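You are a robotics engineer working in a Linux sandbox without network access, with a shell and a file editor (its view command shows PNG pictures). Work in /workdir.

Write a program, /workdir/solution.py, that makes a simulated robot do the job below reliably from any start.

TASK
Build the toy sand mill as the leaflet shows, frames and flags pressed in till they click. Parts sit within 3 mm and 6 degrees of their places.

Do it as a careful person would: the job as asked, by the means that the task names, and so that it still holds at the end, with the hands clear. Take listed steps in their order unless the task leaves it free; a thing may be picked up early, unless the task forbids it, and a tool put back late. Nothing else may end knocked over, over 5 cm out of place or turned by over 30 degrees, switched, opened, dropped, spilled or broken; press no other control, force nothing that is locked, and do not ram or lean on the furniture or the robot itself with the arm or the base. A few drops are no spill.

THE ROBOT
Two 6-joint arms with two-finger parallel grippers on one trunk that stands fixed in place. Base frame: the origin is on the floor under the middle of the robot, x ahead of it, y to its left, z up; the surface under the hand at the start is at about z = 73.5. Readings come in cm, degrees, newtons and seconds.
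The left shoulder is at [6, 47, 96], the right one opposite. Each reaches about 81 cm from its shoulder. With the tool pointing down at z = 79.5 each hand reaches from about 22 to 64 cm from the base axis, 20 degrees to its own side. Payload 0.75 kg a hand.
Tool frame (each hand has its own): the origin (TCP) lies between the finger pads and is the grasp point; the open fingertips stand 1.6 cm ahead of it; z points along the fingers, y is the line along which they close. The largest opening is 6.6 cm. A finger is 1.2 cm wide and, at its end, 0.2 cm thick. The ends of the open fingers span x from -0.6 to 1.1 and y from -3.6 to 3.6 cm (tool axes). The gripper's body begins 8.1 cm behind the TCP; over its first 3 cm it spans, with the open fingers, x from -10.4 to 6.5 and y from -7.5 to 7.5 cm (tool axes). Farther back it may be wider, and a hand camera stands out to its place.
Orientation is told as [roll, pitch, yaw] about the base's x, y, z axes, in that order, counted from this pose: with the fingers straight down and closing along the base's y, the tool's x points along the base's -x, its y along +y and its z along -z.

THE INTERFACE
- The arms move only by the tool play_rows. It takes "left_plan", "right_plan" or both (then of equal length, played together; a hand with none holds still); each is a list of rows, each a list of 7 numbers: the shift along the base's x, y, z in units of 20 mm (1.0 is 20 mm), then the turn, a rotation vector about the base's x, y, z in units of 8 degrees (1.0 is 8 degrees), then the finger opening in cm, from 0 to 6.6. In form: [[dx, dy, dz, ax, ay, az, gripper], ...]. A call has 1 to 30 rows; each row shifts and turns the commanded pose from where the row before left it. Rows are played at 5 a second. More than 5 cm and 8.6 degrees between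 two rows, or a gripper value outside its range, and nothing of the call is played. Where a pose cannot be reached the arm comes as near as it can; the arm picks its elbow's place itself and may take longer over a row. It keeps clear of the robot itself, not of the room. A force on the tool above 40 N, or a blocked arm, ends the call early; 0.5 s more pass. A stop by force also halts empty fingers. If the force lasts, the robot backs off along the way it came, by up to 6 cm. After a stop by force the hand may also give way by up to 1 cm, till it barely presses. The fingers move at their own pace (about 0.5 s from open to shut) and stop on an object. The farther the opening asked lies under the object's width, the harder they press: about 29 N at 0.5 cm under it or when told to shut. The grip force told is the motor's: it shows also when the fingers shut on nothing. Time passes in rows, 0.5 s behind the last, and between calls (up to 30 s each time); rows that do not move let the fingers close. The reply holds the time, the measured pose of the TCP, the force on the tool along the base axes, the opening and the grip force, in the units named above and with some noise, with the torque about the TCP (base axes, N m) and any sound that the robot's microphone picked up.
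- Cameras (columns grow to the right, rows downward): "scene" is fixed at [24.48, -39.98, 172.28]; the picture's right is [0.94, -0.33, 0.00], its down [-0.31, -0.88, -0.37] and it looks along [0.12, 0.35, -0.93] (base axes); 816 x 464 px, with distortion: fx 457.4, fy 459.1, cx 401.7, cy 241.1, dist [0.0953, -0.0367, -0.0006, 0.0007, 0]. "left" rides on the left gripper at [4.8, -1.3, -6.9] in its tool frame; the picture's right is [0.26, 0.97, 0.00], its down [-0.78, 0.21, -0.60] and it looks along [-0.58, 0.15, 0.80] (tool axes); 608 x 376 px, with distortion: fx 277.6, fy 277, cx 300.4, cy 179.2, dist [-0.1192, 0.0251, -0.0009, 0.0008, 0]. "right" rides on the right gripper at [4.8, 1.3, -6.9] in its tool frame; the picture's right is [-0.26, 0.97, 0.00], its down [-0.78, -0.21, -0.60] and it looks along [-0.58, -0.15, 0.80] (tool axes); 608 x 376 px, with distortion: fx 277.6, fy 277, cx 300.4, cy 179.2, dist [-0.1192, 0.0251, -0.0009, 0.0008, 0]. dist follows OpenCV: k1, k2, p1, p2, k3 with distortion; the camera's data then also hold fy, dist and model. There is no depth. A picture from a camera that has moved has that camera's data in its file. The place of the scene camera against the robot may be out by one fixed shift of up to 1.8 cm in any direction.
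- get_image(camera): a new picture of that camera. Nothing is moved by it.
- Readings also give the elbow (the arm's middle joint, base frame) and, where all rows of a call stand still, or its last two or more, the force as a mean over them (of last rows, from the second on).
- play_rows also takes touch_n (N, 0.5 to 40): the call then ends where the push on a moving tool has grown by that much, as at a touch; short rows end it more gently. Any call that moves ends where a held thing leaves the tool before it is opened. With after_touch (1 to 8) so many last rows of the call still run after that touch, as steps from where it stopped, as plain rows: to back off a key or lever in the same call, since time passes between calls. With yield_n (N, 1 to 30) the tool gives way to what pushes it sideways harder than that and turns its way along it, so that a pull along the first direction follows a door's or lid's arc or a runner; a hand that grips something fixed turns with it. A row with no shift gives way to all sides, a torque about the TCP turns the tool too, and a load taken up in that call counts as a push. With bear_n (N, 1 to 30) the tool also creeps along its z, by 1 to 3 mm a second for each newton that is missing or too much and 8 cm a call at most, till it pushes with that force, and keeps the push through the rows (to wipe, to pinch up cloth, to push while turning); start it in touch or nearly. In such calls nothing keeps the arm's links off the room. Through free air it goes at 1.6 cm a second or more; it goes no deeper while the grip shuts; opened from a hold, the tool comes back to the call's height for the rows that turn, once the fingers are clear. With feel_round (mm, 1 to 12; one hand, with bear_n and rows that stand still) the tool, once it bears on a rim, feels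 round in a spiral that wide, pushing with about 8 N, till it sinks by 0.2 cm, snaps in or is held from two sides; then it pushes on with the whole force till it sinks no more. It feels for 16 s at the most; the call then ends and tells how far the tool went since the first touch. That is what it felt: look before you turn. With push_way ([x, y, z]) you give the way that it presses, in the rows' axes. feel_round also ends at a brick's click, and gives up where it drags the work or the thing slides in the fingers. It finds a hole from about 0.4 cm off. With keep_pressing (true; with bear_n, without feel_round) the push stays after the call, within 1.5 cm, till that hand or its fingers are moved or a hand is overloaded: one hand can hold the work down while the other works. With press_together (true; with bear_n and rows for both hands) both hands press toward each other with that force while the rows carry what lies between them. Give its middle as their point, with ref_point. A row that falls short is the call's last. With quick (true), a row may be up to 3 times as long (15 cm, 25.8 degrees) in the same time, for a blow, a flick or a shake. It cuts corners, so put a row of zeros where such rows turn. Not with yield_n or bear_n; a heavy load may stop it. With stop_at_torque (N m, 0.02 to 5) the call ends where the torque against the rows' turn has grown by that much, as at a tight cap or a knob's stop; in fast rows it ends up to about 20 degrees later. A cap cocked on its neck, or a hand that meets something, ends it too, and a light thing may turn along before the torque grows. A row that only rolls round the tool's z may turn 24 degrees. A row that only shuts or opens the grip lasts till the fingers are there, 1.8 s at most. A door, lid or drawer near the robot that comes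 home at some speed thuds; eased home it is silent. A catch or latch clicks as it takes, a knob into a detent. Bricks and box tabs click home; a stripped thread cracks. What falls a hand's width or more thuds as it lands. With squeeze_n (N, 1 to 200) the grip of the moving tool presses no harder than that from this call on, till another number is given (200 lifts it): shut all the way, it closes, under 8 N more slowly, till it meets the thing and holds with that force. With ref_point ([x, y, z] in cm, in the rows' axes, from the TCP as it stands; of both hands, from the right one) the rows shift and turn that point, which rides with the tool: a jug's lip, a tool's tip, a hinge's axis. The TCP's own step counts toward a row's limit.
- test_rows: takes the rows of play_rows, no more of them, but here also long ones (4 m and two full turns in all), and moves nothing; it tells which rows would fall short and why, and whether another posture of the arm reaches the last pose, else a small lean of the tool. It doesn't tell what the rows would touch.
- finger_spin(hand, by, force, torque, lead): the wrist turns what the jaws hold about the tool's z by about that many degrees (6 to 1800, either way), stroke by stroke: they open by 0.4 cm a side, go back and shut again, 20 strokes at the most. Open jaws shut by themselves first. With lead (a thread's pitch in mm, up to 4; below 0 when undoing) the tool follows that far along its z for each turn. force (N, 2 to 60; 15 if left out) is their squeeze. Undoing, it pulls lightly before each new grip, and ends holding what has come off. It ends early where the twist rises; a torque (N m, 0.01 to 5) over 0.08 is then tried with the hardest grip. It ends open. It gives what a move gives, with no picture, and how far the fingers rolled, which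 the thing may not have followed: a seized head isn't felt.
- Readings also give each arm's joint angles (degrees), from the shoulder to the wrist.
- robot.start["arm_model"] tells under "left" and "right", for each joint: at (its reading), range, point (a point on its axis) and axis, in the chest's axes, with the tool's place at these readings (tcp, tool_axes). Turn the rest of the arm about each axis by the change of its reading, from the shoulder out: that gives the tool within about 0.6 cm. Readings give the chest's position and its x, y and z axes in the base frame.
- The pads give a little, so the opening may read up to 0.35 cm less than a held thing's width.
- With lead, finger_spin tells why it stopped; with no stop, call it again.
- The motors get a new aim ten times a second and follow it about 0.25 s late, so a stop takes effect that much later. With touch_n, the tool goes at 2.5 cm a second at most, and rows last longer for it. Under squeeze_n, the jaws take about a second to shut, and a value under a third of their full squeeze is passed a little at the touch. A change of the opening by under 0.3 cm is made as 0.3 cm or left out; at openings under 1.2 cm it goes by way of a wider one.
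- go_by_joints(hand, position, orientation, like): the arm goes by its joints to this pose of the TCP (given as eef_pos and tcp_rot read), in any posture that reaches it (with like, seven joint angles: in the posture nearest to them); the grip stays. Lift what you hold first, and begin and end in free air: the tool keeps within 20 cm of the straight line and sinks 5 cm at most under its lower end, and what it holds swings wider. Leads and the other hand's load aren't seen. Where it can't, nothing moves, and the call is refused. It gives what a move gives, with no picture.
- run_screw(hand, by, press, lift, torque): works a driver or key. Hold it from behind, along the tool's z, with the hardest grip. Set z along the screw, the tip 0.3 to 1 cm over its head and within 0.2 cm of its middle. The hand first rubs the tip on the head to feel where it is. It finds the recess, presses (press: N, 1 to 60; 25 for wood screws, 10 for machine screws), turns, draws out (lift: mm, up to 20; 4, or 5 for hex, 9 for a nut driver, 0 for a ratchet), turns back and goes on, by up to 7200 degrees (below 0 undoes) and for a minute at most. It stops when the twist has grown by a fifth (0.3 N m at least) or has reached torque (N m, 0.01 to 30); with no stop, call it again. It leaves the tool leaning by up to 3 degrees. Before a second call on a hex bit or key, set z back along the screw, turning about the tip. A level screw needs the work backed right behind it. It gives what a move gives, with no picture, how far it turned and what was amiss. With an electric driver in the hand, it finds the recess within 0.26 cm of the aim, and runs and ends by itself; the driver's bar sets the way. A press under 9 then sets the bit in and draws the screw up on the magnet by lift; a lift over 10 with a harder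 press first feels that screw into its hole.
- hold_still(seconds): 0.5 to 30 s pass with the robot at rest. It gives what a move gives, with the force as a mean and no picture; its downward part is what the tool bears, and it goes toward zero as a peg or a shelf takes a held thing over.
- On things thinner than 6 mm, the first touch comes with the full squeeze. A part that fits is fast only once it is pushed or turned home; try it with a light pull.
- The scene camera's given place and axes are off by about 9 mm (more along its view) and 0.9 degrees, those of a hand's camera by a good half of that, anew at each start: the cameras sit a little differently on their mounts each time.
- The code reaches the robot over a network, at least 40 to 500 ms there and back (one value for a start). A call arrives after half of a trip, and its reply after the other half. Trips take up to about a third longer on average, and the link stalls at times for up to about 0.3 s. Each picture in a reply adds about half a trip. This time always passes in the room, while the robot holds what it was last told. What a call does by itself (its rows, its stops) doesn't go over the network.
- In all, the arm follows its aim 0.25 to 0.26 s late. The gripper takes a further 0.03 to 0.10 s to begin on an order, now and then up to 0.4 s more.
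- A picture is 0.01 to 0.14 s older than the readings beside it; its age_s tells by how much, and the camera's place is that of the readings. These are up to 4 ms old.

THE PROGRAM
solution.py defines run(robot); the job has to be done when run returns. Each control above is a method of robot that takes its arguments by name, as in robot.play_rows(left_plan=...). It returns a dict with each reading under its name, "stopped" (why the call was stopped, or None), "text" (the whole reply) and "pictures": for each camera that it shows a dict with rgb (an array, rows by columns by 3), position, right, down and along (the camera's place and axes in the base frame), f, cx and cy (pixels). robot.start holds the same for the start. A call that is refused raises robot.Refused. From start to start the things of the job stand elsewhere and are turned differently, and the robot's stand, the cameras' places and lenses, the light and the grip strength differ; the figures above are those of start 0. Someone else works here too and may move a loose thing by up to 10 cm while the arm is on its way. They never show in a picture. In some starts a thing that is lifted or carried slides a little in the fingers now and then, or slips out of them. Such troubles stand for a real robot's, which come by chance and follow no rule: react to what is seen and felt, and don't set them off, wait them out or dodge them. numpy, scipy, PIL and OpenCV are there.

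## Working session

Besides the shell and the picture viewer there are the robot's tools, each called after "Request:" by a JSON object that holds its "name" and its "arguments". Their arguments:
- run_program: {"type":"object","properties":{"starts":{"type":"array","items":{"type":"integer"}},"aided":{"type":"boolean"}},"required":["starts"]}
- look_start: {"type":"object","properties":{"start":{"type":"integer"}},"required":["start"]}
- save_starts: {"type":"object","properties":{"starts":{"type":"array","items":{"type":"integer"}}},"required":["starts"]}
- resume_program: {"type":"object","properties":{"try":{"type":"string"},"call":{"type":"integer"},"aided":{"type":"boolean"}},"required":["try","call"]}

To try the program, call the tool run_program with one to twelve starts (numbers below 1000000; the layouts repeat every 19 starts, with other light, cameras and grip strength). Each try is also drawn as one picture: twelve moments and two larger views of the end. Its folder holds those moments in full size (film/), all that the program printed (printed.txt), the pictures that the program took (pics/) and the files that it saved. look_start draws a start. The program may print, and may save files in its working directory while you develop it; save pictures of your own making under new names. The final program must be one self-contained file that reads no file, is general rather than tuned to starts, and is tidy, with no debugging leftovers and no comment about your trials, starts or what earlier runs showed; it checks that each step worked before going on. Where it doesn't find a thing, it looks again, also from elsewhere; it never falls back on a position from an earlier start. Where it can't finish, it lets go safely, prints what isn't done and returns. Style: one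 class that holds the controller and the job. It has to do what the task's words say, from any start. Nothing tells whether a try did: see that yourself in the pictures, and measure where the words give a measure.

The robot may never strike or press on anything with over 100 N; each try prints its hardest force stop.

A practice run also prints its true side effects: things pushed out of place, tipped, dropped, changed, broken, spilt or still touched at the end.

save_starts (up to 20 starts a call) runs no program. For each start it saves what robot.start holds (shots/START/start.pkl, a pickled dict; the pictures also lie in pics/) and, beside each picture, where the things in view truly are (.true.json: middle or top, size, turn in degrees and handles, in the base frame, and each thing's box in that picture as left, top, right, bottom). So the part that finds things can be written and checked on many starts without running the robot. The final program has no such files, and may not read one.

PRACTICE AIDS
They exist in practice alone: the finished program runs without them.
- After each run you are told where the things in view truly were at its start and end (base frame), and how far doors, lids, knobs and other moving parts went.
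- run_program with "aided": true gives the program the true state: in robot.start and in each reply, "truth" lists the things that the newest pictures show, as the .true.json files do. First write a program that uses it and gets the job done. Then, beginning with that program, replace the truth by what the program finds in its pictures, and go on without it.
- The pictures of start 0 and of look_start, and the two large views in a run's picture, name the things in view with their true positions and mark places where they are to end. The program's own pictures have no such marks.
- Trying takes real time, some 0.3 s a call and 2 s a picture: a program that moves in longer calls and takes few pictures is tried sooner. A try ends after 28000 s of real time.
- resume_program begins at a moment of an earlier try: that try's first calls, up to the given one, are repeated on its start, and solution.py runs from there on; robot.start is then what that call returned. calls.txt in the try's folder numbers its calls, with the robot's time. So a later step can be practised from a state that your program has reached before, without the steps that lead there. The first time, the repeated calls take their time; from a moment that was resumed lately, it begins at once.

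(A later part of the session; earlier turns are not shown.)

```bash
cd /workdir && cat src/a_geom.py src/b_kin.py src/c_mesh.py src/cc_hand.py
```

```text
"""Builds the toy sand mill with two arms, guided by the hand cameras.

Every part has a small mesh.  The meshes are fitted to the edges in the pictures, which tells
where a part lies against the fingers and where a held part hangs against the mill.
Lengths are in cm, angles in degrees, poses are 4 x 4 matrices.
"""
from contextlib import suppress
from copy import copy
from functools import lru_cache
from itertools import product
from types import SimpleNamespace

import cv2
import numpy as np
from scipy.optimize import least_squares
from scipy.spatial import cKDTree
from scipy.spatial.distance import cdist
from scipy.spatial.transform import Rotation

# ------------------------------------------------------------------------------------- poses

X, Y, Z = np.eye(3)
norm = np.linalg.norm


def unit(v):
    return v / np.maximum(norm(v, axis=-1, keepdims=True), 1e-12)


def turn(vector):
    """Rotation matrix of a rotation vector."""
    return cv2.Rodrigues(np.radians(np.asarray(vector, float)))[0]


def turn_of(matrix):
    """Rotation vector of a rotation matrix or of a pose."""
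    return Rotation.from_matrix(matrix[:3, :3]).as_rotvec(degrees=True)


def pose(position=(0, 0, 0), rotation=np.eye(3)):
    result = np.eye(4)
    result[:3, :3], result[:3, 3] = rotation, position
    return result


def inv(p):
    return pose(-p[:3, :3].T @ p[:3, 3], p[:3, :3].T)


def apply(p, points):
    return np.asarray(points, float) @ p[:3, :3].T + p[:3, 3]


def moved(p, shift=(0, 0, 0), vector=(0, 0, 0)):
    """The pose shifted, and turned about its own origin, both in the outer axes."""
    return pose(p[:3, 3] + shift, turn(vector) @ p[:3, :3])


def offset(start, end):
    """Shift and rotation vector that `moved` needs to take one pose to another."""
    return np.r_[end[:3, 3] - start[:3, 3], turn_of(end[:3, :3] @ start[:3, :3].T)]


def angle(a, b):
    return np.degrees(np.arccos(np.clip(unit(a) @ unit(b), -1, 1)))


def swing(a, b):
    """Rotation vector of the least turn that takes direction a to direction b."""
    return unit(np.cross(a, b)) * angle(a, b)


def heading(v):
    return np.degrees(np.arctan2(v[1], v[0]))


def wrap(degrees):
    return (degrees + 180) % 360 - 180


# -------------------------------------------------------------------------------------- arms

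SIDE = {"left": -1, "right": 1}
OTHER = {"left": "right", "right": "left"}
SHOULDER = {hand: np.array([6.0, -47.0 * side, 96.0]) for hand, side in SIDE.items()}
UPPER_ARM, FOREARM, HAND = np.array([5.955, 0.0, 30.0]), 30.0, 19.975
# The joint angles that are planned with, and those that may be asked for at all.
JOINT_LOW, JOINT_HIGH = np.array([[-168.0, -55, 24, -168, 9, -168], [168, 68, 165, 168, 121, 168]])
JOINT_RANGE = np.array([[-174.0, -100, 15, -174, -100, -174], [174, 69.6, 175, 174, 125, 174]])
DOWN = np.diag([-1.0, 1.0, -1.0])
BULK = (0, 0, -HAND), (0, -6.3, -9.3), (0, 6.3, -9.3), (5.4, 0, -7.7), (-9.2, 0, -11.8)     # A hand's outmost points.


def chain(hand, q):
    """Tool pose at these joint angles, with a point on each joint's axis and the axes."""
    point, rotation = SHOULDER[hand], np.eye(3)
    points, axes = [], []
    roll = SIDE[hand] * Z
    links = (0 * Z, UPPER_ARM, FOREARM * Z, 0 * Z, 0 * Z, HAND * Z)
    for value, axis, link in zip(q, (roll, Y, Y, roll, Y, roll), links):
        points.append(point)
        axes.append(rotation @ axis)
        rotation = rotation @ turn(axis * value)
        point = point + rotation @ link
    return pose(point, rotation), np.array(points), np.array(axes)


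def forward(hand, q):
    return chain(hand, q)[0]


def jacobian(hand, q, point):
    """Shift of a point that rides with the tool, and the tool's turn, per degree of each joint."""
    _, points, axes = chain(hand, q)
    return np.vstack([np.radians(np.cross(axes, point - points)).T, axes.T])


def inverse(hand, tool):
    """Joint angles for a tool pose, elbow up and wrist bent down; None if it is too far off."""
    wrist = tool[:3, 3] - HAND * tool[:3, 2] - SHOULDER[hand]
    span, upper = norm(wrist), norm(UPPER_ARM)
    if not 10 < span < upper + FOREARM:
        return None
    crank = angle(UPPER_ARM, Z)
    lift = np.degrees(np.arccos((upper ** 2 + span ** 2 - FOREARM ** 2) / (2 * upper * span)))
    bend = np.degrees(np.arccos((span ** 2 - upper ** 2 - FOREARM ** 2) / (2 * upper * FOREARM)))
    waist, shoulder, elbow = heading(wrist), angle(wrist, Z) - lift - crank, bend + crank
    rest = (turn(Z * waist) @ turn(Y * (shoulder + elbow))).T @ tool[:3, :3]
    side = SIDE[hand]
    return np.array([side * waist, shoulder, elbow, side * heading(rest[:, 2]), angle(rest[:, 2], Z),
                     side * heading([-rest[2, 0], rest[2, 1]])])


def attitude(yaw, tilt=0.0):
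    """The tool pointing down, then leaning so that its fingers point to the heading `yaw`."""
    return turn(Z * yaw) @ turn(-Y * tilt) @ DOWN


def off_the_body(tool):
    """How much farther from the robot's own body a hand is than it has to be."""
    return norm(apply(tool, BULK)[:, :2], axis=1).min() - 20


def posture(hand, tool):
    """Joint angles for a tool pose if the arm can take it with some room to spare, else None."""
    q = inverse(hand, tool)
    return q if q is not None and (JOINT_LOW < q).all() and (q < JOINT_HIGH).all() and off_the_body(tool) > 0 else None


def strain(q):
    """How awkward a posture is: a stretched elbow, a straight wrist, much roll, a joint near its end."""
    if q is None:
        return np.inf
    near_the_end = max(5 - min((q - JOINT_LOW).min(), (JOINT_HIGH - q).min()), 0)
    return ((max(50 - q[2], 0) / 15) ** 2 + (max(35 - q[4], 0) / 14) ** 2
            + (q[3] / 110) ** 2 + (q[5] / 140) ** 4 + 0.6 * near_the_end)


def raised(hand, tool, height):
    """The tool pose swung up about the shoulder by about that height, which keeps it in reach."""
    wrist = tool[:3, 3] - HAND * tool[:3, 2] - SHOULDER[hand]
    return moved(tool, turn(unit(np.cross(wrist, Z)) * np.degrees(height / norm(wrist))) @ wrist - wrist)


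def lag(q, way):
    """How far the soft joints stay from their command, by weight and by friction, after a move of this way."""
    upper, lower = np.sin(np.radians([q[1] + angle(UPPER_ARM, Z), q[1] + q[2]]))
    sag = np.array([0, upper + 0.5 * lower, 0.5 * lower, 0, 0, 0])
    friction = np.array([0.15, 0.1 + 0.48 * (upper + lower), 0.45, 0.3, 0.2, 0.2])
    return sag - friction * np.tanh(way / 0.15)


def joint_path(hand, stops, step):
    """Joint angles through these stops, so close that the tool goes about `step` from one to the next."""
    path = []
    for a, b in zip(stops, stops[1:]):
        poses = [forward(hand, q) for q in np.linspace(a, b, 5)]
        shift, rotation = sum(norm(offset(*pair).reshape(2, 3), axis=1) for pair in zip(poses, poses[1:]))
        path += list(np.linspace(a, b, int(max(shift / step, rotation / 7.5)) + 2)[1:])
    return path


# ------------------------------------------------------------------------------------ meshes
# A face is a list of loops: its outline, counter-clockwise from outside, and then its holes.


def circle(radius, z, x=0.0, count=28):
    a = np.arange(count) * 2 * np.pi / count
    radius *= 1 + (np.pi / count) ** 2 / 4
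    return np.c_[x + radius * np.cos(a), radius * np.sin(a), np.full(count, z)]


def rectangle(half_x, half_y, z, x=0.0, y=0.0):
    return np.array([[x + i * half_x, y + j * half_y, z] for i, j in ((1, 1), (-1, 1), (-1, -1), (1, -1))])


def rounded(half_x, half_y, radius, z):
    corners = rectangle(half_x - radius, half_y - radius, z)
    return np.array([corner + radius * np.array([np.cos(a), np.sin(a), 0])
                     for k, corner in enumerate(corners) for a in np.linspace(k, k + 1, 7) * np.pi / 2])


def loft(rings, bottom=True, top=True):
    """Skin over a stack of rings.  Rings that go downward make the wall of a hole."""
    faces = [[np.array([a[i - 1], a[i], b[i], b[i - 1]])] for a, b in zip(rings, rings[1:]) for i in range(len(a))]
    return faces + [[rings[0][::-1]]] * bottom + [[rings[-1]]] * top


def lathe(profile, count=28):
    return loft([circle(radius, z, count=count) for radius, z in profile])


def block(low, high, through=(), blind=()):
    """A block between two rings, with holes that are given as rings from the top down."""
    faces = loft([low, high], False, False)
    faces.append([high] + [hole[0][::-1] for hole in (*through, *blind)])
    faces.append([low[::-1]] + [hole[-1] for hole in through])
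    for hole in through:
        faces += loft(hole, False, False)
    for hole in blind:
        faces += loft(hole, False, True)
    return faces


def plate(outline, half):
    return loft([np.c_[outline, np.full(len(outline), z)] for z in (-half, half)])


def placed(faces, rotation):
    return [[loop @ rotation.T for loop in face] for face in faces]


def mesh(faces):
    """Signed triangles to test what is hidden, and edges with their two faces to find in pictures."""
    normals, anchors, triangles, owners, edges = [], [], [], [], {}
    for index, face in enumerate(faces):
        normals.append(unit(np.cross(face[0], np.roll(face[0], -1, 0)).sum(0)))
        anchors.append(face[0][0])
        for loop in face:
            triangles += [(loop[0], a, b) for a, b in zip(loop[1:], loop[2:])]
            owners += [index] * (len(loop) - 2)
            keys = [tuple(point) for point in np.round(loop, 6)]
            for i in range(len(loop)):
                edges.setdefault(frozenset((keys[i - 1], keys[i])), [loop[i - 1], loop[i], index, index])[3] = index
    normals, triangles = np.array(normals), np.array(triangles)
    start, end, first, second = (np.array(column) for column in zip(*edges.values()))
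    low, high = triangles.min((0, 1)), triangles.max((0, 1))
    return SimpleNamespace(
        corners=np.vstack([face[0] for face in faces]), cuts=np.cumsum([0] + [len(face[0]) for face in faces]),
        normals=normals, anchors=np.array(anchors), triangles=triangles, owners=np.array(owners),
        start=start, end=end, first=first, second=second, low=low, high=high, middle=(low + high) / 2,
        sharp=(normals[first] * normals[second]).sum(1) < 0.8,
        convex=(np.cross(normals[first], normals[second]) * (end - start)).sum(1) > 0)


def cloud_of(faces, spacing=0.3):
    """Points all over the faces, to keep the hands clear of them."""
    points = []
    for outline, *_ in faces:
        for a, b in zip(outline, np.roll(outline, -1, 0)):
            points.append(np.linspace(a, b, int(norm(b - a) / spacing) + 2))
        first = unit(outline[1] - outline[0])
        axes = np.array([first, np.cross(unit(np.cross(outline, np.roll(outline, -1, 0)).sum(0)), first)])
        flat = ((outline - outline[0]) @ axes.T).astype(np.float32)
        grid = np.stack(np.meshgrid(*map(np.arange, flat.min(0), flat.max(0), (spacing, spacing))), -1).reshape(-1, 2)
        inside = np.array([cv2.pointPolygonTest(flat, point, False) > 0 for point in grid.tolist()], bool)
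        points.append(outline[0] + grid[inside] @ axes)
    return thinned(np.vstack(points), 0.8 * spacing)


def thinned(points, spacing):
    return points[np.unique(np.round(points / spacing), axis=0, return_index=True)[1]]


# ------------------------------------------------------------------------------------- hands

FINGERTIP, WIDEST = 1.6, 6.6


def finger_ring(back, side, width):
    """Cross-section of a finger, this far back from its tip."""
    low, high = max(-0.17 - 0.353 * back, -2.1), min(0.83 + 0.196 * back, 2.0)
    inner, thickness = width / 2 + min(0.095 * back, 0.5), min(0.15 + 0.35 * back, 2.8)
    return rectangle((high - low) / 2, thickness / 2, FINGERTIP - back, (low + high) / 2, side * (inner + thickness / 2))


@lru_cache(maxsize=None)
def fingertips(width):
    return np.vstack([finger_ring(0, side, width) for side in (-1, 1)])


@lru_cache(maxsize=None)
def finger_mesh(width, backs):
    return mesh([face for side in (-1, 1) for face in loft([finger_ring(back, side, width) for back in backs])])


@lru_cache(maxsize=None)
def hand_balls(hand, width):
    """Balls that fill the hand, in the tool's axes: rows of x, y, z, radius and the room it needs."""
    balls = [(5.4, 1.45 * SIDE[hand], -7.7, 1.5), (-4, 0, -13, 1.6), (0, 0, -13, 3.3), (0, 0, -17, 3.3)]
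    balls += [(x, y, -9.3, 1.3) for x in (-1.8, 0, 1.8) for y in np.linspace(-6.3, 6.3, 7)]
    balls += [(x, y, z, 1.6) for x, z in ((-9.2, -11.8), (-7, -13)) for y in (-1, 1)]
    for side in (-1, 1):
        for back in (0.08, 0.35, 0.7, 1.1, 1.6, 2.2, 2.9, 3.7, 4.7, 5.9, 7.2, 8.5):
            ring = finger_ring(back, side, width)
            low, high, middle = ring.min(0), ring.max(0), ring.mean(0)
            radius = (high[1] - low[1]) / 2
            balls += [(x, *middle[1:], radius) for x in np.linspace(low[0] + radius, high[0] - radius, 3)]
    balls = np.array(balls)
    return np.c_[balls, 0.2 + 0.05 * (FINGERTIP - balls[:, 2])]


def arm_balls(hand, q, width, load=None):
    """The same in the base frame, with the forearm and with points of a held part."""
    tool, joints, _ = chain(hand, q)
    balls = hand_balls(hand, round(width, 1))
    if load is not None:
        balls = np.vstack([balls, np.c_[load, np.full((len(load), 2), 0.2)]])
    forearm = np.c_[np.linspace(joints[3], joints[2], 6), np.full(6, 3.5), np.full(6, 1.2)]
    return np.vstack([np.c_[apply(tool, balls[:, :3]), balls[:, 3:]], forearm])


def gap_between(a, b):
    return (cdist(a[:, :3], b[:, :3]) - a[:, 3:4] - b[:, 3]).min()
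```

```bash
cd /workdir && cat src/d_parts.py
```

```text
# ------------------------------------------------------------------------------------- parts

Z_TO_X = np.array([[0.0, 0, 1], [1, 0, 0], [0, 1, 0]])
SPAN = 4.2      # Distance of the frames and of the flags from the middle of the mill.
PEG = 1.76      # Distance of a frame's pegs from its middle.
PENNANT_TIP = np.array([2.62, 0, 6.4])
TABLE = 73.5
BOARD, BOARD_HALF = 0.9, (14, 11.5)     # The two boards on which the parts are laid out.
# Holes on the boards in which parts can stand.
FRAME_STANDS = [(9, y, 2.1) for y in (-8.7, -2.9, 2.9, 8.7)]
FLAG_STANDS = (10, -SPAN, 2.1), (10, SPAN, 2.1)
FUNNEL_STAND = -8.5, -7, 2.3


def clutter(balls):
    """How deep a hand is in the far corners and the back of the table, where the tubs and the leaflet stand."""
    x, y, z, radius = balls[balls[:, 3] > 1, :4].T
    tubs = np.min([x - 52.5, np.abs(y + 3) - 38, TABLE + 9 - z], 0)
    leaflet = np.minimum(x - 60 - 0.6 * (z - TABLE), TABLE + 28 - z)
    return (np.maximum(tubs, leaflet) + radius).max()


def box(half_x, half_y, low, high, x=0.0, y=0.0, holes=()):
    return block(rectangle(half_x, half_y, low, x, y), rectangle(half_x, half_y, high, x, y), blind=holes)


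def slot_hole(half_x, half_y, top, bottom, x=0.0, y=0.0):
    return [rectangle(half_x, half_y, z, x, y) for z in (top, bottom)]


def round_hole(radius, top, bottom, x=0.0, y=0.0, count=14):
    return [circle(radius, z, x, count) + y * Y for z in (top, bottom)]


def basin_faces():
    profile = (0.5, 0), (0.1, 0.25), (0, 1.3), (0.22, 1.3), (0.42, 0.65), (0.57, 0.46), (0.82, 0.4)
    faces = loft([rounded(8.5 - inset, 6 - inset, 2 - inset, z) for inset, z in profile])
    for x in (-SPAN, SPAN):
        faces += box(1.1, 2.59, 0.4, 1.6, x, holes=[slot_hole(0.53, 1.04, 1.6, 0.55, x)])
    return faces + lathe([(2.19, 0.4), (2.19, 0.9), (2.1, 0.9), (2.1, 0.401)])


def frame_faces(height, slot):
    half = [(2.2, 0), (2.2, height), (0.78, height), (0.38, height - 0.6), (0.38, slot)]
    faces = placed(plate(np.array(half + [(-y, z) for y, z in half[::-1]]), 0.395), Z_TO_X)
    for y in (-PEG, PEG):
        faces += loft([rectangle(size, size, height + z, 0, y) for size, z in ((0.35, 0), (0.35, 0.7), (0.22, 0.9))])
    return faces + loft([rectangle(size, size + 0.5, z) for size, z in ((0.26, -0.9), (0.39, -0.73), (0.39, 0))])


def deck_faces(sockets):
    holes = [slot_hole(0.53, 0.53, 1.2, 0, x, y) for x in (-SPAN, SPAN) for y in (-PEG, PEG)]
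    return block(rectangle(5.6, 2.6, 0), rectangle(5.6, 2.6, 1.2), holes + [round_hole(1.05, 1.2, 0, count=20)], sockets)


def wheel_faces(radius):
    faces = lathe([(0.3, -4.9), (0.3, -3.6), (0.65, -3.6), (0.65, 3.6), (0.3, 3.6), (0.3, 4.9)], 14)
    for z in (-1.3, 1.15):
        faces += lathe([(radius, z), (radius, z + 0.15)])
    return placed(faces, Z_TO_X)


def funnel_faces():
    return lathe([(0.76, -1.1), (0.85, -0.9), (0.85, 0), (1.4, 0), (1.4, 0.4), (0.87, 0.4), (2.9, 2.7), (2.9, 4.0),
                  (2.65, 4.0), (2.65, 2.8), (0.62, 0.5)])


def sieve_faces():
    faces = lathe([(2.37, -0.8), (2.5, 0), (2.9, 0), (2.9, 0.3), (2.18, 0.3), (2.15, -0.7)])
    return faces + lathe([(0.6, -0.7), (0.6, 1.82), (0.52, 1.9)], 16)


def flag_faces():
    faces = lathe([(0.22, -0.9), (0.3, -0.75), (0.3, 0), (0.63, 0), (0.63, 0.4), (0.3, 0.4), (0.3, 7.6)], 14)
    return faces + placed(plate(np.array([(0.3, 5.45), PENNANT_TIP[::2], (0.3, 7.35)]), 0.05), turn(90 * X))


def frame_board_faces():
    faces = box(*BOARD_HALF, 0, BOARD)
    for x, y, z in FRAME_STANDS:
        faces += box(2.5, 1.2, BOARD, z, x, y, [slot_hole(1.04, 0.53, z, 1.05, x, y)])
    return faces


def wheel_board_faces():
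    x, y, z = FUNNEL_STAND
    faces = box(*BOARD_HALF, 0, BOARD) + box(2, 2, BOARD, z, x, y, [round_hole(1.05, z, 1, x, y)])
    faces += box(1.2, 6.5, BOARD, 2.1, 10, 0, [round_hole(0.44, z, 1, x, y) for x, y, z in FLAG_STANDS])
    for x, top in ((-9.5, 5.1), (0, 4.4)):
        for y in (4.8 - SPAN, 4.8 + SPAN):
            faces += box(1.2, 0.4, BOARD, top, x, y)
    return faces


def grip(point, yaw, tilt, depth, width, cost=0.0):
    """A way to hold a part: the pads close on `point`, which lies `depth` behind the fingertips.

    With no yaw they close along the part's y, and a tilt lowers the hand's camera.
    """
    tool = pose(point, attitude(yaw, tilt)) @ pose((-0.3, 0, depth - FINGERTIP))
    return SimpleNamespace(tool=tool, width=width, cost=cost + min((tilt / 35) ** 2, 3))


def kind(name, colour, faces, grips=(), entry=0.9, foot=-0.9, axis=None, flips=True, rests=(), core=None, clicks=False):
    """What there is to know of one kind of part.

    entry: how far it sinks into its place.  foot: height of what enters first.
    axis: about which it is round.  flips: whether half a turn about its z leaves it the same.
    rests: rotation vectors of the ways it can lie other than upright.  core: a mesh that hides.
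    """
    spins = [np.eye(3)] if axis is None else [turn(axis * spin) for spin in range(0, 360, 15)]
    twins = spins + [spin @ turn(180 * Z) for spin in spins if flips and axis is not Z]
    return SimpleNamespace(
        name=name, colour=colour, mesh=mesh(faces), cloud=cloud_of(faces), core=core and mesh(core), grips=grips,
        entry=entry, foot=foot * Z, axis=axis, flips=flips, twins=[pose(rotation=twin) for twin in twins],
        rests=[0 * Z, *rests], clicks=clicks)


def frame_kind(colour, height, slot):
    grips = [grip((height - 1.3) * Z, 0, tilt, 1.0, 4.4) for tilt in range(-45, 46, 5)]
    grips += [grip((height - 2.0) * Z, 0, tilt, 0.1, 4.4) for tilt in (-60, -50, 50, 60)]
    return kind(colour + " frame", colour, frame_faces(height, slot), grips, rests=[90 * Y, 90 * X], clicks=True)


def deck_kind(colour, sockets):
    grips = [grip((x, 0, 0.75), 0, tilt, 0.45, 5.2, abs(x)) for tilt in range(-40, 41, 5) for x in (0, -1.5, 1.5)]
    return kind(colour + " deck", colour, deck_faces(sockets), grips, foot=0, rests=[180 * X, 90 * X])


def wheel_kind(colour, radius, entry):
    grips = [grip((radius / 2 + 0.5) * Z, 90, 0, radius / 2 - 0.55, 2.6)]
    core = placed(lathe([(radius - 0.1, -1.15), (radius - 0.1, 1.15)]), Z_TO_X)
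    return kind(colour + " wheel", colour, wheel_faces(radius), grips, entry, 0, X, rests=[12 * radius * Y], core=core)


def flag_grips():
    """Grips on the pole: from all round for a flag that stands, and steeper ones for a flag that lies."""
    across = [side + roll for side in (90, 270) for roll in range(-30, 31, 15)]
    ways = [*product((2.2, 3.4), range(0, 360, 15), (35, 45, 55)), *product((1.6, 4.2), across, range(45, 121, 15))]
    return [grip(height * Z, yaw, sign * tilt, 0.25, 0.6, height / 3 + (sign > 0))
            for height, yaw, tilt in ways for sign in (-1, 1)]


TILTS = range(-40, 41, 10)
KINDS = {each.name: each for each in (
    kind("frame board", "wood", frame_board_faces(), flips=False),
    kind("wheel board", "wood", wheel_board_faces(), flips=False),
    kind("basin", "blue", basin_faces(), entry=1.0, foot=0, grips=[
        grip((SPAN, 0, 1.2), yaw, tilt, 0.45, width, width / 10)
        for yaw, width in ((0, 5.2), (180, 5.2), (90, 2.2), (-90, 2.2)) for tilt in TILTS]),
    kind("cup", "pink", lathe([(1.78, 0), (2.1, 1.8), (1.86, 1.8), (1.62, 0.32)]), entry=0.5, foot=0, axis=Z,
         rests=[180 * X, 80 * X], grips=[grip(1.6 * Z, 0, tilt, 0.7, 4.2) for tilt in TILTS]),
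    frame_kind("red", 8.0, 3.9),
    frame_kind("orange", 5.8, 2.6),
    deck_kind("green", [slot_hole(0.53, 1.04, 1.2, 0.2, x) for x in (-SPAN, SPAN)]),
    deck_kind("white", [round_hole(0.44, 1.2, 0.2, x) for x in (-SPAN, SPAN)]),
    wheel_kind("yellow", 3.0, 5.0),
    wheel_kind("purple", 2.3, 4.2),
    kind("funnel", "red", funnel_faces(), entry=1.1, foot=-1.1, axis=Z, rests=[60 * X, 90 * X, 180 * X],
         grips=[grip(3.35 * Z, 0, tilt, 0.7, 5.8) for tilt in range(-100, 101, 10)]),
    kind("sieve", "yellow", sieve_faces(), entry=0.8, foot=-0.8, axis=Z, rests=[145 * X],
         grips=[grip(1.3 * Z, 0, tilt, 0.6, 1.2) for tilt in TILTS]),
    kind("flag", "green", flag_faces(), flag_grips(), flips=False, rests=[92 * X, -92 * X], clicks=True),
)}

# The leaflet's steps: each part, its height over the basin's bottom, and what it sits on.
# The basin's label is at its -y, and the pennants point to its +x.
LEAFLET = (("cup", 0.4, "basin"), ("red frame", 1.6, "basin"), ("yellow wheel", 5.8, "red frame"),
           ("green deck", 9.6, "red frame"), ("orange frame", 10.8, "green deck"), ("purple wheel", 13.7, "orange frame"),
           ("white deck", 16.6, "orange frame"), ("flag", 17.8, "white deck"), ("funnel", 17.8, "white deck"),
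           ("sieve", 21.8, "funnel"))


def levelled(its_kind, place):
    """The pose of a round part, spun so that one of its cross axes is level."""
    if its_kind.axis is None:
        return place
    axis = place[:3, :3] @ its_kind.axis
    level = unit(np.cross(Z, axis) if abs(axis[2]) < 0.99 else np.cross(axis, X))
    columns = (np.cross(level, axis), level, axis) if its_kind.axis is Z else (axis, level, np.cross(axis, level))
    return pose(place[:3, 3], np.array(columns).T)


def spins_of(its_kind, place):
    """Poses to try for a part that looks much the same when it is turned about its z."""
    return [place @ pose(rotation=turn(by * Z)) for by in (range(30, 360, 30) if its_kind.name == "flag" else ())]


def nearest_twin(its_kind, place, wanted):
    """Of the poses that look the same as this one, that which is turned most like the wanted one."""
    twin = max((place @ twin for twin in its_kind.twins), key=lambda each: np.trace(each[:3, :3].T @ wanted[:3, :3]))
    if its_kind.axis is None:
        return twin
    return pose(place[:3, 3], turn(swing(wanted[:3, :3] @ its_kind.axis, twin[:3, :3] @ its_kind.axis)) @ wanted[:3, :3])


def misfit(its_kind, place, wanted):
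    """How far, in cm and degrees, the middle of a part is from where it is wanted."""
    twin, middle = nearest_twin(its_kind, place, wanted), pose(its_kind.mesh.middle)
    return norm(offset(twin @ middle, wanted @ middle).reshape(2, 3), axis=1)


def thing(its_kind, its_pose, base=None):
    """A part or a board.  If it rides on a base, the basin or a hand, its pose is in the base's axes."""
    return SimpleNamespace(kind=its_kind, pose=its_pose, base=base, seat=None, lost=False, stiffness=None, hand=None)


def carrier_of(part, view=None):
    """Pose of what the part rides on, now or at the time of a view."""
    if part.base is None:
        return np.eye(4)
    return view.tools[part.base.hand] if view and part.base.hand else part.base.pose


def place_of(part, view=None):
    return carrier_of(part, view) @ part.pose


def middle_of(part):
    return apply(place_of(part), part.kind.mesh.middle)


def foot_of(part):
    return apply(part.pose, part.kind.foot)


def off_board(board, points):
    """How far each point lies outside a board's edge."""
    return (np.abs(apply(inv(board.pose), points)[:, :2]) - BOARD_HALF).max(1)


def attach(part, base):
    place = place_of(part)
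    part.base = base
    part.pose = inv(carrier_of(part)) @ place
```

```bash
cd /workdir && cat src/e_vision.py
```

```text
# ------------------------------------------------------------------------------------ vision

# Hue, its tolerance and the least saturation of each plastic, after white balance.
HUES = {"pink": (333, 14, 0.22), "red": (358, 11, 0.40), "orange": (19, 6.5, 0.55), "yellow": (48, 8.5, 0.52),
        "blue": (219, 14, 0.38), "purple": (272, 22, 0.28), "wood": (31, 11, 0.22)}
# The same for glossy faces, which take on some of the colour of what they mirror.
GLEAMS = {"pink": (330, 45, 0.2), "red": (346, 24, 0.3), "orange": (26, 16, 0.62), "yellow": (55, 13, 0.42),
          "purple": (282, 38, 0.2)}
ALIKE = {"pink": ("pink", "red"), "red": ("pink", "red")}
PLASTICS = "pink", "red", "orange", "yellow", "green", "blue", "purple"


def soft(value, width):
    return np.clip(0.5 + value / width, 0, 1)


def white_of(rgb):
    """Colour of the brightest neutral surfaces in a picture."""
    pixels = cv2.blur(rgb, (3, 3))[::2, ::2].reshape(-1, 3).astype(np.float32)
    pixels = pixels[pixels.min(1) > 0.72 * pixels.max(1)]
    pixels = pixels[pixels.max(1) < 253]
    return np.median(pixels[pixels[:, 0] >= np.percentile(pixels[:, 0], 88)], 0)


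def make_view(picture, white, camera_pose):
    """A white-balanced picture with its lens and its pose.  Large black areas are hands, and blocked."""
    image = picture["rgb"].astype(np.float32) / white.astype(np.float32)
    view = SimpleNamespace(
        image=image, hsv=cv2.cvtColor(cv2.GaussianBlur(image, (0, 0), 0.7), cv2.COLOR_RGB2HSV), masks={},
        pose=camera_pose, stiffness=None, size=np.array(image.shape[1::-1]),
        focal=np.array([picture["f"], picture.get("fy", picture["f"])]),
        centre=np.array([picture["cx"], picture["cy"]]), lens=np.array(picture.get("dist", np.zeros(5)), float))
    black = (colour_mask(view, "black") > 0.5) & (view.hsv[..., 1] < 0.45)
    view.blocked = cv2.dilate(cv2.erode(black.astype(np.float32), np.ones((7, 7))), np.ones((9, 9)))
    return view


def finger_pixels(view, tool, width):
    """The pixels that a hand's fingers cover."""
    canvas = np.zeros_like(view.blocked)
    for side in (-1, 1):
        rings = [apply(inv(view.pose) @ tool, finger_ring(back, side, width)) for back in range(8)]
        for corners in map(np.vstack, zip(rings, rings[1:])):
            if corners[:, 2].min() > 1:
                cv2.fillConvexPoly(canvas, cv2.convexHull(np.round(project(view, corners)).astype(np.int32)), 1)
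    return canvas


def add_hands(view, own, tools, widths):
    """Blocks all fingers in a view.  What they hide is known in depth, so only their outline is unsure."""
    pixels = {hand: finger_pixels(view, tools[hand], widths[hand]) for hand in SIDE}
    inner = [cv2.erode(pixels[hand], np.ones((7, 7) if hand == own else (9, 9))) for hand in SIDE]
    view.blocked = np.maximum(view.blocked, cv2.dilate(np.maximum(*pixels.values()), np.ones((5, 5))))
    view.unsure = view.blocked * (1 - np.maximum(*inner))
    view.screens = [screen_of(finger_mesh(widths[hand], (7.6, 5.5, 0)), inv(view.pose) @ tools[hand])
                    for hand in SIDE if pixels[hand].any()]
    view.tools = tools


def hue_mask(view, middle, tolerance, least):
    hue, saturation, value = cv2.split(view.hsv)
    return (soft(tolerance - np.abs(wrap(hue - middle)), 3) * soft(saturation - least, 0.12)
            * soft(saturation * value - 0.08, 0.04))


def colour_mask(view, colour, pure=False):
    """How much each pixel looks like this colour, from 0 to 1.  That of white goes with the brightness."""
    if (colour, pure) not in view.masks:
        _, saturation, value = cv2.split(view.hsv)
        if colour == "black":
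            mask = soft(0.38 - value, 0.08) * soft(0.10 - saturation * value, 0.03)
        elif colour == "white":
            mask = soft(0.22 - saturation, 0.1) * np.maximum(value - 0.3, 0) / 0.6
        elif colour == "green":
            red, green, blue = cv2.split(cv2.GaussianBlur(view.image, (0, 0), 0.7) + 0.02)
            mask = (soft(0.76 - (red + blue) / 2 / green, 0.2) * soft(green / red - 0.97, 0.1)
                    * soft(green / blue - 1.15, 0.1))
        else:
            mask = hue_mask(view, *HUES[colour])
            if colour in GLEAMS and not pure:
                mask = np.maximum(mask, hue_mask(view, *GLEAMS[colour]))
        view.masks[colour, pure] = mask.astype(np.float32)
    return view.masks[colour, pure]


def project(view, points):
    """Pixels of points that are given in the camera's own axes."""
    xy = np.clip(points[..., :2] / np.maximum(points[..., 2:], 0.1), -3, 3)
    x, y = xy[..., 0], xy[..., 1]
    k1, k2, p1, p2, k3 = view.lens
    r2 = x * x + y * y
    gain = np.maximum(1 + r2 * (k1 + r2 * (k2 + r2 * k3)), 0.6)
    bent = np.stack([x * gain + 2 * p1 * x * y + p2 * (r2 + 2 * x * x),
                     y * gain + 2 * p2 * x * y + p1 * (r2 + 2 * y * y)], -1)
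    return bent * view.focal + view.centre


def pixels_of(view, points):
    return project(view, apply(inv(view.pose), points))


def sample(image, pixels):
    """Values of an image at an array of pixels that has two or three axes."""
    grid = np.ascontiguousarray(pixels if pixels.ndim == 3 else pixels[None], np.float32)
    if not grid.size:
        return np.zeros(pixels.shape[:-1] + image.shape[2:], np.float32)
    values = cv2.remap(image, grid, None, cv2.INTER_LINEAR, borderMode=cv2.BORDER_REPLICATE)
    return values if pixels.ndim == 3 else values[0]


def in_picture(view, pixels, margin=4):
    return ((pixels > margin) & (pixels < view.size - 1 - margin)).all(-1)


def screen_of(shape, relative):
    """The faces of a mesh that are turned to the camera, made ready for `behind`."""
    front = ((inv(relative)[:3, 3] - shape.anchors) * shape.normals).sum(1) > 0
    corners = apply(relative, shape.triangles[front[shape.owners]])
    sides = np.cross(np.roll(corners, -1, 1), np.roll(corners, -2, 1))
    volume = (sides[:, 0] * corners[:, 0]).sum(1)
    keep = np.abs(volume) > 1e-6
    flat = (corners[..., :2] / np.maximum(corners[..., 2:], 0.1)).reshape(-1, 2)
    return SimpleNamespace(
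        front=front, low=flat.min(0, initial=9), high=flat.max(0, initial=-9),
        signs=-np.sign(volume[keep]).astype(np.float32),
        sides=(sides[keep] / volume[keep, None, None]).transpose(1, 0, 2).astype(np.float32))


def behind(screen, points):
    """Which of these points, in the camera's axes, the screen hides."""
    flat = points[:, :2] / np.maximum(points[:, 2:], 0.1)
    near = np.flatnonzero(((flat > screen.low) & (flat < screen.high)).all(1))
    hidden = np.zeros(len(points), bool)
    a, b, c = screen.sides @ points[near].T.astype(np.float32)
    hidden[near] = screen.signs @ ((a > 0) & (b > 0) & (c > 0) & (a + b + c > 1.003)) > 0.5
    return hidden


def visible_edges(view, parts, spacing=4.0):
    """For each part, points on the edges that the camera sees, in the part's own axes."""
    relatives = [inv(view.pose) @ place_of(part, view) for part in parts]
    screens = [screen_of(part.kind.mesh, relative) for part, relative in zip(parts, relatives)]
    cores = [screen_of(part.kind.core, relative) for part, relative in zip(parts, relatives) if part.kind.core]
    found = []
    for part, relative, screen in zip(parts, relatives, screens):
        shape = part.kind.mesh
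        first, second = screen.front[shape.first], screen.front[shape.second]
        edges = np.flatnonzero((first != second) & shape.convex | first & second & shape.sharp)
        start = np.where(first[edges, None], shape.start[edges], shape.end[edges])
        run = np.where(first[edges, None], shape.end[edges], shape.start[edges]) - start
        ends = project(view, apply(relative, np.array([start, start + run])))
        length = np.minimum(norm(ends[1] - ends[0], axis=1), 600) + 1e-9
        total = np.cumsum(length)
        marks = np.arange(spacing / 2, length.sum() - 1e-6, spacing)
        index = np.searchsorted(total, marks)
        points = start[index] + run[index] * (1 - (total[index] - marks) / length[index])[:, None]
        along, rim = unit(run[index]), (first != second)[edges][index]
        seen = apply(relative, points)
        pixels = project(view, seen)
        keep = np.flatnonzero((seen[:, 2] > 2) & in_picture(view, pixels) & (sample(view.unsure, pixels) < 0.5))
        for other in screens + cores + view.screens:
            keep = keep[~behind(other, seen[keep])]
        points, along, rim, seen = points[keep], along[keep], rim[keep], seen[keep]
        beside = 30 * (seen + unit(np.cross(seen, along @ relative[:3, :3].T)) * seen[:, 2:] * 2.5 / view.focal[0])
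        outline = rim.copy()
        for other, cover in zip(parts, screens):
            if other.kind.colour in ALIKE.get(part.kind.colour, (part.kind.colour,)):
                outline[outline] = ~behind(cover, beside[outline])
        if part.kind.core:
            outline[outline] = ~behind(screen_of(part.kind.core, relative), beside[outline])
        found.append(SimpleNamespace(part=part, points=points, along=along, rim=rim, outline=outline))
    return found


def edge_pixels(view, part, points, along):
    """Pixels of edge points and the edges' outward normals in the picture."""
    relative = inv(view.pose) @ place_of(part, view)
    pixels = project(view, apply(relative, points))
    tangent = unit(project(view, apply(relative, points + 0.01 * along)) - pixels)
    return pixels, np.c_[-tangent[:, 1], tangent[:, 0]]


def best_peak(response, steps, reach):
    """Place and height of each row's best local maximum, nearer ones preferred."""
    left, middle, right = response[:, :-2], response[:, 1:-1], response[:, 2:]
    steps = steps[1:-1]
    merit = np.where((middle >= left) & (middle > right), middle, 0) * np.exp(-0.7 * (steps / reach) ** 2)
    rows, best = np.arange(len(merit)), merit.argmax(1)
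    a, b, c = left[rows, best], middle[rows, best], right[rows, best]
    fraction = np.clip(0.5 * (a - c) / np.minimum(a - 2 * b + c, -1e-9), -0.5, 0.5)
    return steps[best] + fraction * (steps[1] - steps[0]), np.where(merit[rows, best] > 0, b, 0)


def colour_steps(view, colour, pixels, normals, reach):
    """Distance along each normal to where the part's colour ends, with a weight."""
    steps = np.arange(-reach - 3.0, reach + 4.0)
    line = pixels[:, None] + normals[:, None] * steps[:, None]
    mask = sample(colour_mask(view, colour), line)
    beyond = np.maximum(mask, sample(view.unsure, line))
    response = 0.6 * (mask[:, 1:-3] - beyond[:, 3:-1]) + 0.4 * (mask[:, :-4] - beyond[:, 4:])
    distance, height = best_peak(response, steps[2:-2], reach)
    return distance, soft(height - 0.4, 0.4)


def sharp_steps(view, colour, pixels, normals, rim, reach):
    """Distance along each normal to the nearest clear edge on the part's colour, with a weight."""
    steps = np.arange(-reach - 1.0, reach + 1.1, 0.5)
    line = pixels[:, None] + normals[:, None] * steps[:, None]
    tangents = np.c_[normals[:, 1], -normals[:, 0]][:, None]
    colours = sum(sample(view.image, line + k * tangents) for k in (-1.2, 0, 1.2)) / 3
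    colours = cv2.GaussianBlur(colours, (5, 1), 0.9, borderType=cv2.BORDER_REPLICATE)
    distance, height = best_peak(norm(colours[:, 2:] - colours[:, :-2], axis=2), steps[1:-1], reach)
    mask = colour_mask(view, colour)
    inner, outer = (pixels + normals * (distance[:, None] + k) for k in (-2.0, 2.0))
    belongs = np.maximum(sample(mask, inner), sample(mask, outer) * ~rim)
    return distance, soft(belongs - 0.35, 0.4) * soft(height - 0.055, 0.07) * np.where(rim, 1.0, 0.6)


def loosen(each, shift, rotation, prior=None):
    """Frees a view or a part for the next fit, with these spreads, each one number or three."""
    each.prior = each.pose if prior is None else prior
    each.stiffness = np.diag(1 / np.r_[np.broadcast_to(shift, 3), np.broadcast_to(rotation, 3)] ** 2)


def measure(view, edges, reach):
    """Where the picture shows the edges of one part.  What is very near the camera is measured in larger pixels."""
    part = edges.part
    by_colour = reach > 4 and part.kind.colour != "white"
    pick = edges.outline if by_colour else np.ones(len(edges.points), bool)
    points = edges.points[pick]
    if not len(points):
        return None
    pixels, normals = edge_pixels(view, part, points, edges.along[pick])
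    zoom = np.maximum(7 / apply(inv(view.pose) @ place_of(part, view), points)[:, 2:], 1)
    if by_colour:
        distance, weight = colour_steps(view, part.kind.colour, pixels, zoom * normals, reach)
    else:
        distance, weight = sharp_steps(view, part.kind.colour, pixels, zoom * normals, edges.rim[pick], reach)
    return SimpleNamespace(view=view, part=part, points=points, normals=normals / zoom, weight=weight, error=distance,
                           outline=edges.outline[pick], target=pixels + zoom * normals * distance[:, None])


def adjust(free, matches, scale):
    """One robust Gauss-Newton step for the free poses.  Returns their information matrix."""
    slot = {id(each): slice(6 * k, 6 * k + 6) for k, each in enumerate(free)}
    matrix, vector = np.zeros((6 * len(free), 6 * len(free))), np.zeros(6 * len(free))
    for each in free:
        matrix[slot[id(each)], slot[id(each)]] = each.stiffness
        vector[slot[id(each)]] = each.stiffness @ offset(each.pose, each.prior)
    for match in matches:
        view, part = match.view, match.part
        world = apply(place_of(part, view), match.points)
        pixels = pixels_of(view, world[None] + np.vstack([0 * Z, 0.01 * np.eye(3)])[:, None])
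        slope = ((pixels[1:] - pixels[0]) * match.normals).sum(2).T / 0.01
        match.error = ((match.target - pixels[0]) * match.normals).sum(1)
        weight = match.weight / (1 + (match.error / scale) ** 2) ** 2 / scale ** 2
        blocks = []
        for each, outer, sign in ((part, carrier_of(part, view), 1), (part.base, pose(), 1), (view, pose(), -1)):
            if id(each) in slot:
                lever = np.radians(np.cross(world - (outer @ each.pose)[:3, 3], slope))
                blocks.append((slot[id(each)], sign * np.c_[slope @ outer[:3, :3], lever @ outer[:3, :3]]))
        for rows, a in blocks:
            vector[rows] += a.T @ (weight * match.error)
            for columns, b in blocks:
                matrix[rows, columns] += a.T @ (weight[:, None] * b)
    step = np.linalg.solve(matrix, vector)
    for each in free:
        each.pose = moved(each.pose, *step[slot[id(each)]].reshape(2, 3))
    return matrix


def fit(views, parts, reaches=(12, 7, 4, 2.5, 2), spacing=4.0):
    """Moves the loosened views and parts till the meshes' edges lie on those in the pictures.

    Leaves in each view and part `support`, the count of its outline points that were found, `score`,
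    their share, and `detail`, a like measure for the inner edges.  The loosened ones also get
    `spread`, the covariance of their pose.
    """
    free = [each for each in (*views, *parts) if each.stiffness is not None]
    for reach in reaches:
        matches = [measure(view, edges, reach) for view in views for edges in visible_edges(view, parts, spacing)]
        matches = [match for match in matches if match]
        for factor in (1.0, 0.7, 0.55):
            matrix = adjust(free, matches, reach * factor)
    spread = np.linalg.inv(matrix)
    for k, each in enumerate(free):
        each.spread, each.stiffness = spread[6 * k:6 * k + 6, 6 * k:6 * k + 6], None
    for each in (*views, *parts):
        own = [match for match in matches if match.view is each or match.part is each]
        found = np.concatenate([[]] + [(m.weight > 0.3) & (np.abs(m.error) < 1.2) for m in own])
        outline = np.concatenate([[]] + [m.outline for m in own])
        each.support = found @ outline
        each.score, each.detail = np.array([each.support, (found - 0.3) @ (1 - outline)]) / max(outline.sum(), 8)


def best_shift(view, edge_sets, reach):
    """The shift in pixels that lays the outlines best on their colours."""
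    steps = np.arange(-reach, reach + 1, 2.0)
    shifts = np.stack(np.meshgrid(steps, steps), -1).reshape(-1, 1, 2)
    merit = np.zeros(len(shifts))
    for edges in edge_sets:
        pick = edges.outline
        pixels, normals = edge_pixels(view, edges.part, edges.points[pick], edges.along[pick])
        mask = colour_mask(view, edges.part.kind.colour)
        merit += (sample(mask, shifts + pixels - 3 * normals) - sample(mask, shifts + pixels + 3 * normals)).sum(1)
    return shifts[((merit + 1) * (1 - 0.15 * (norm(shifts[:, 0], axis=1) / max(reach, 1)) ** 2)).argmax(), 0]
```

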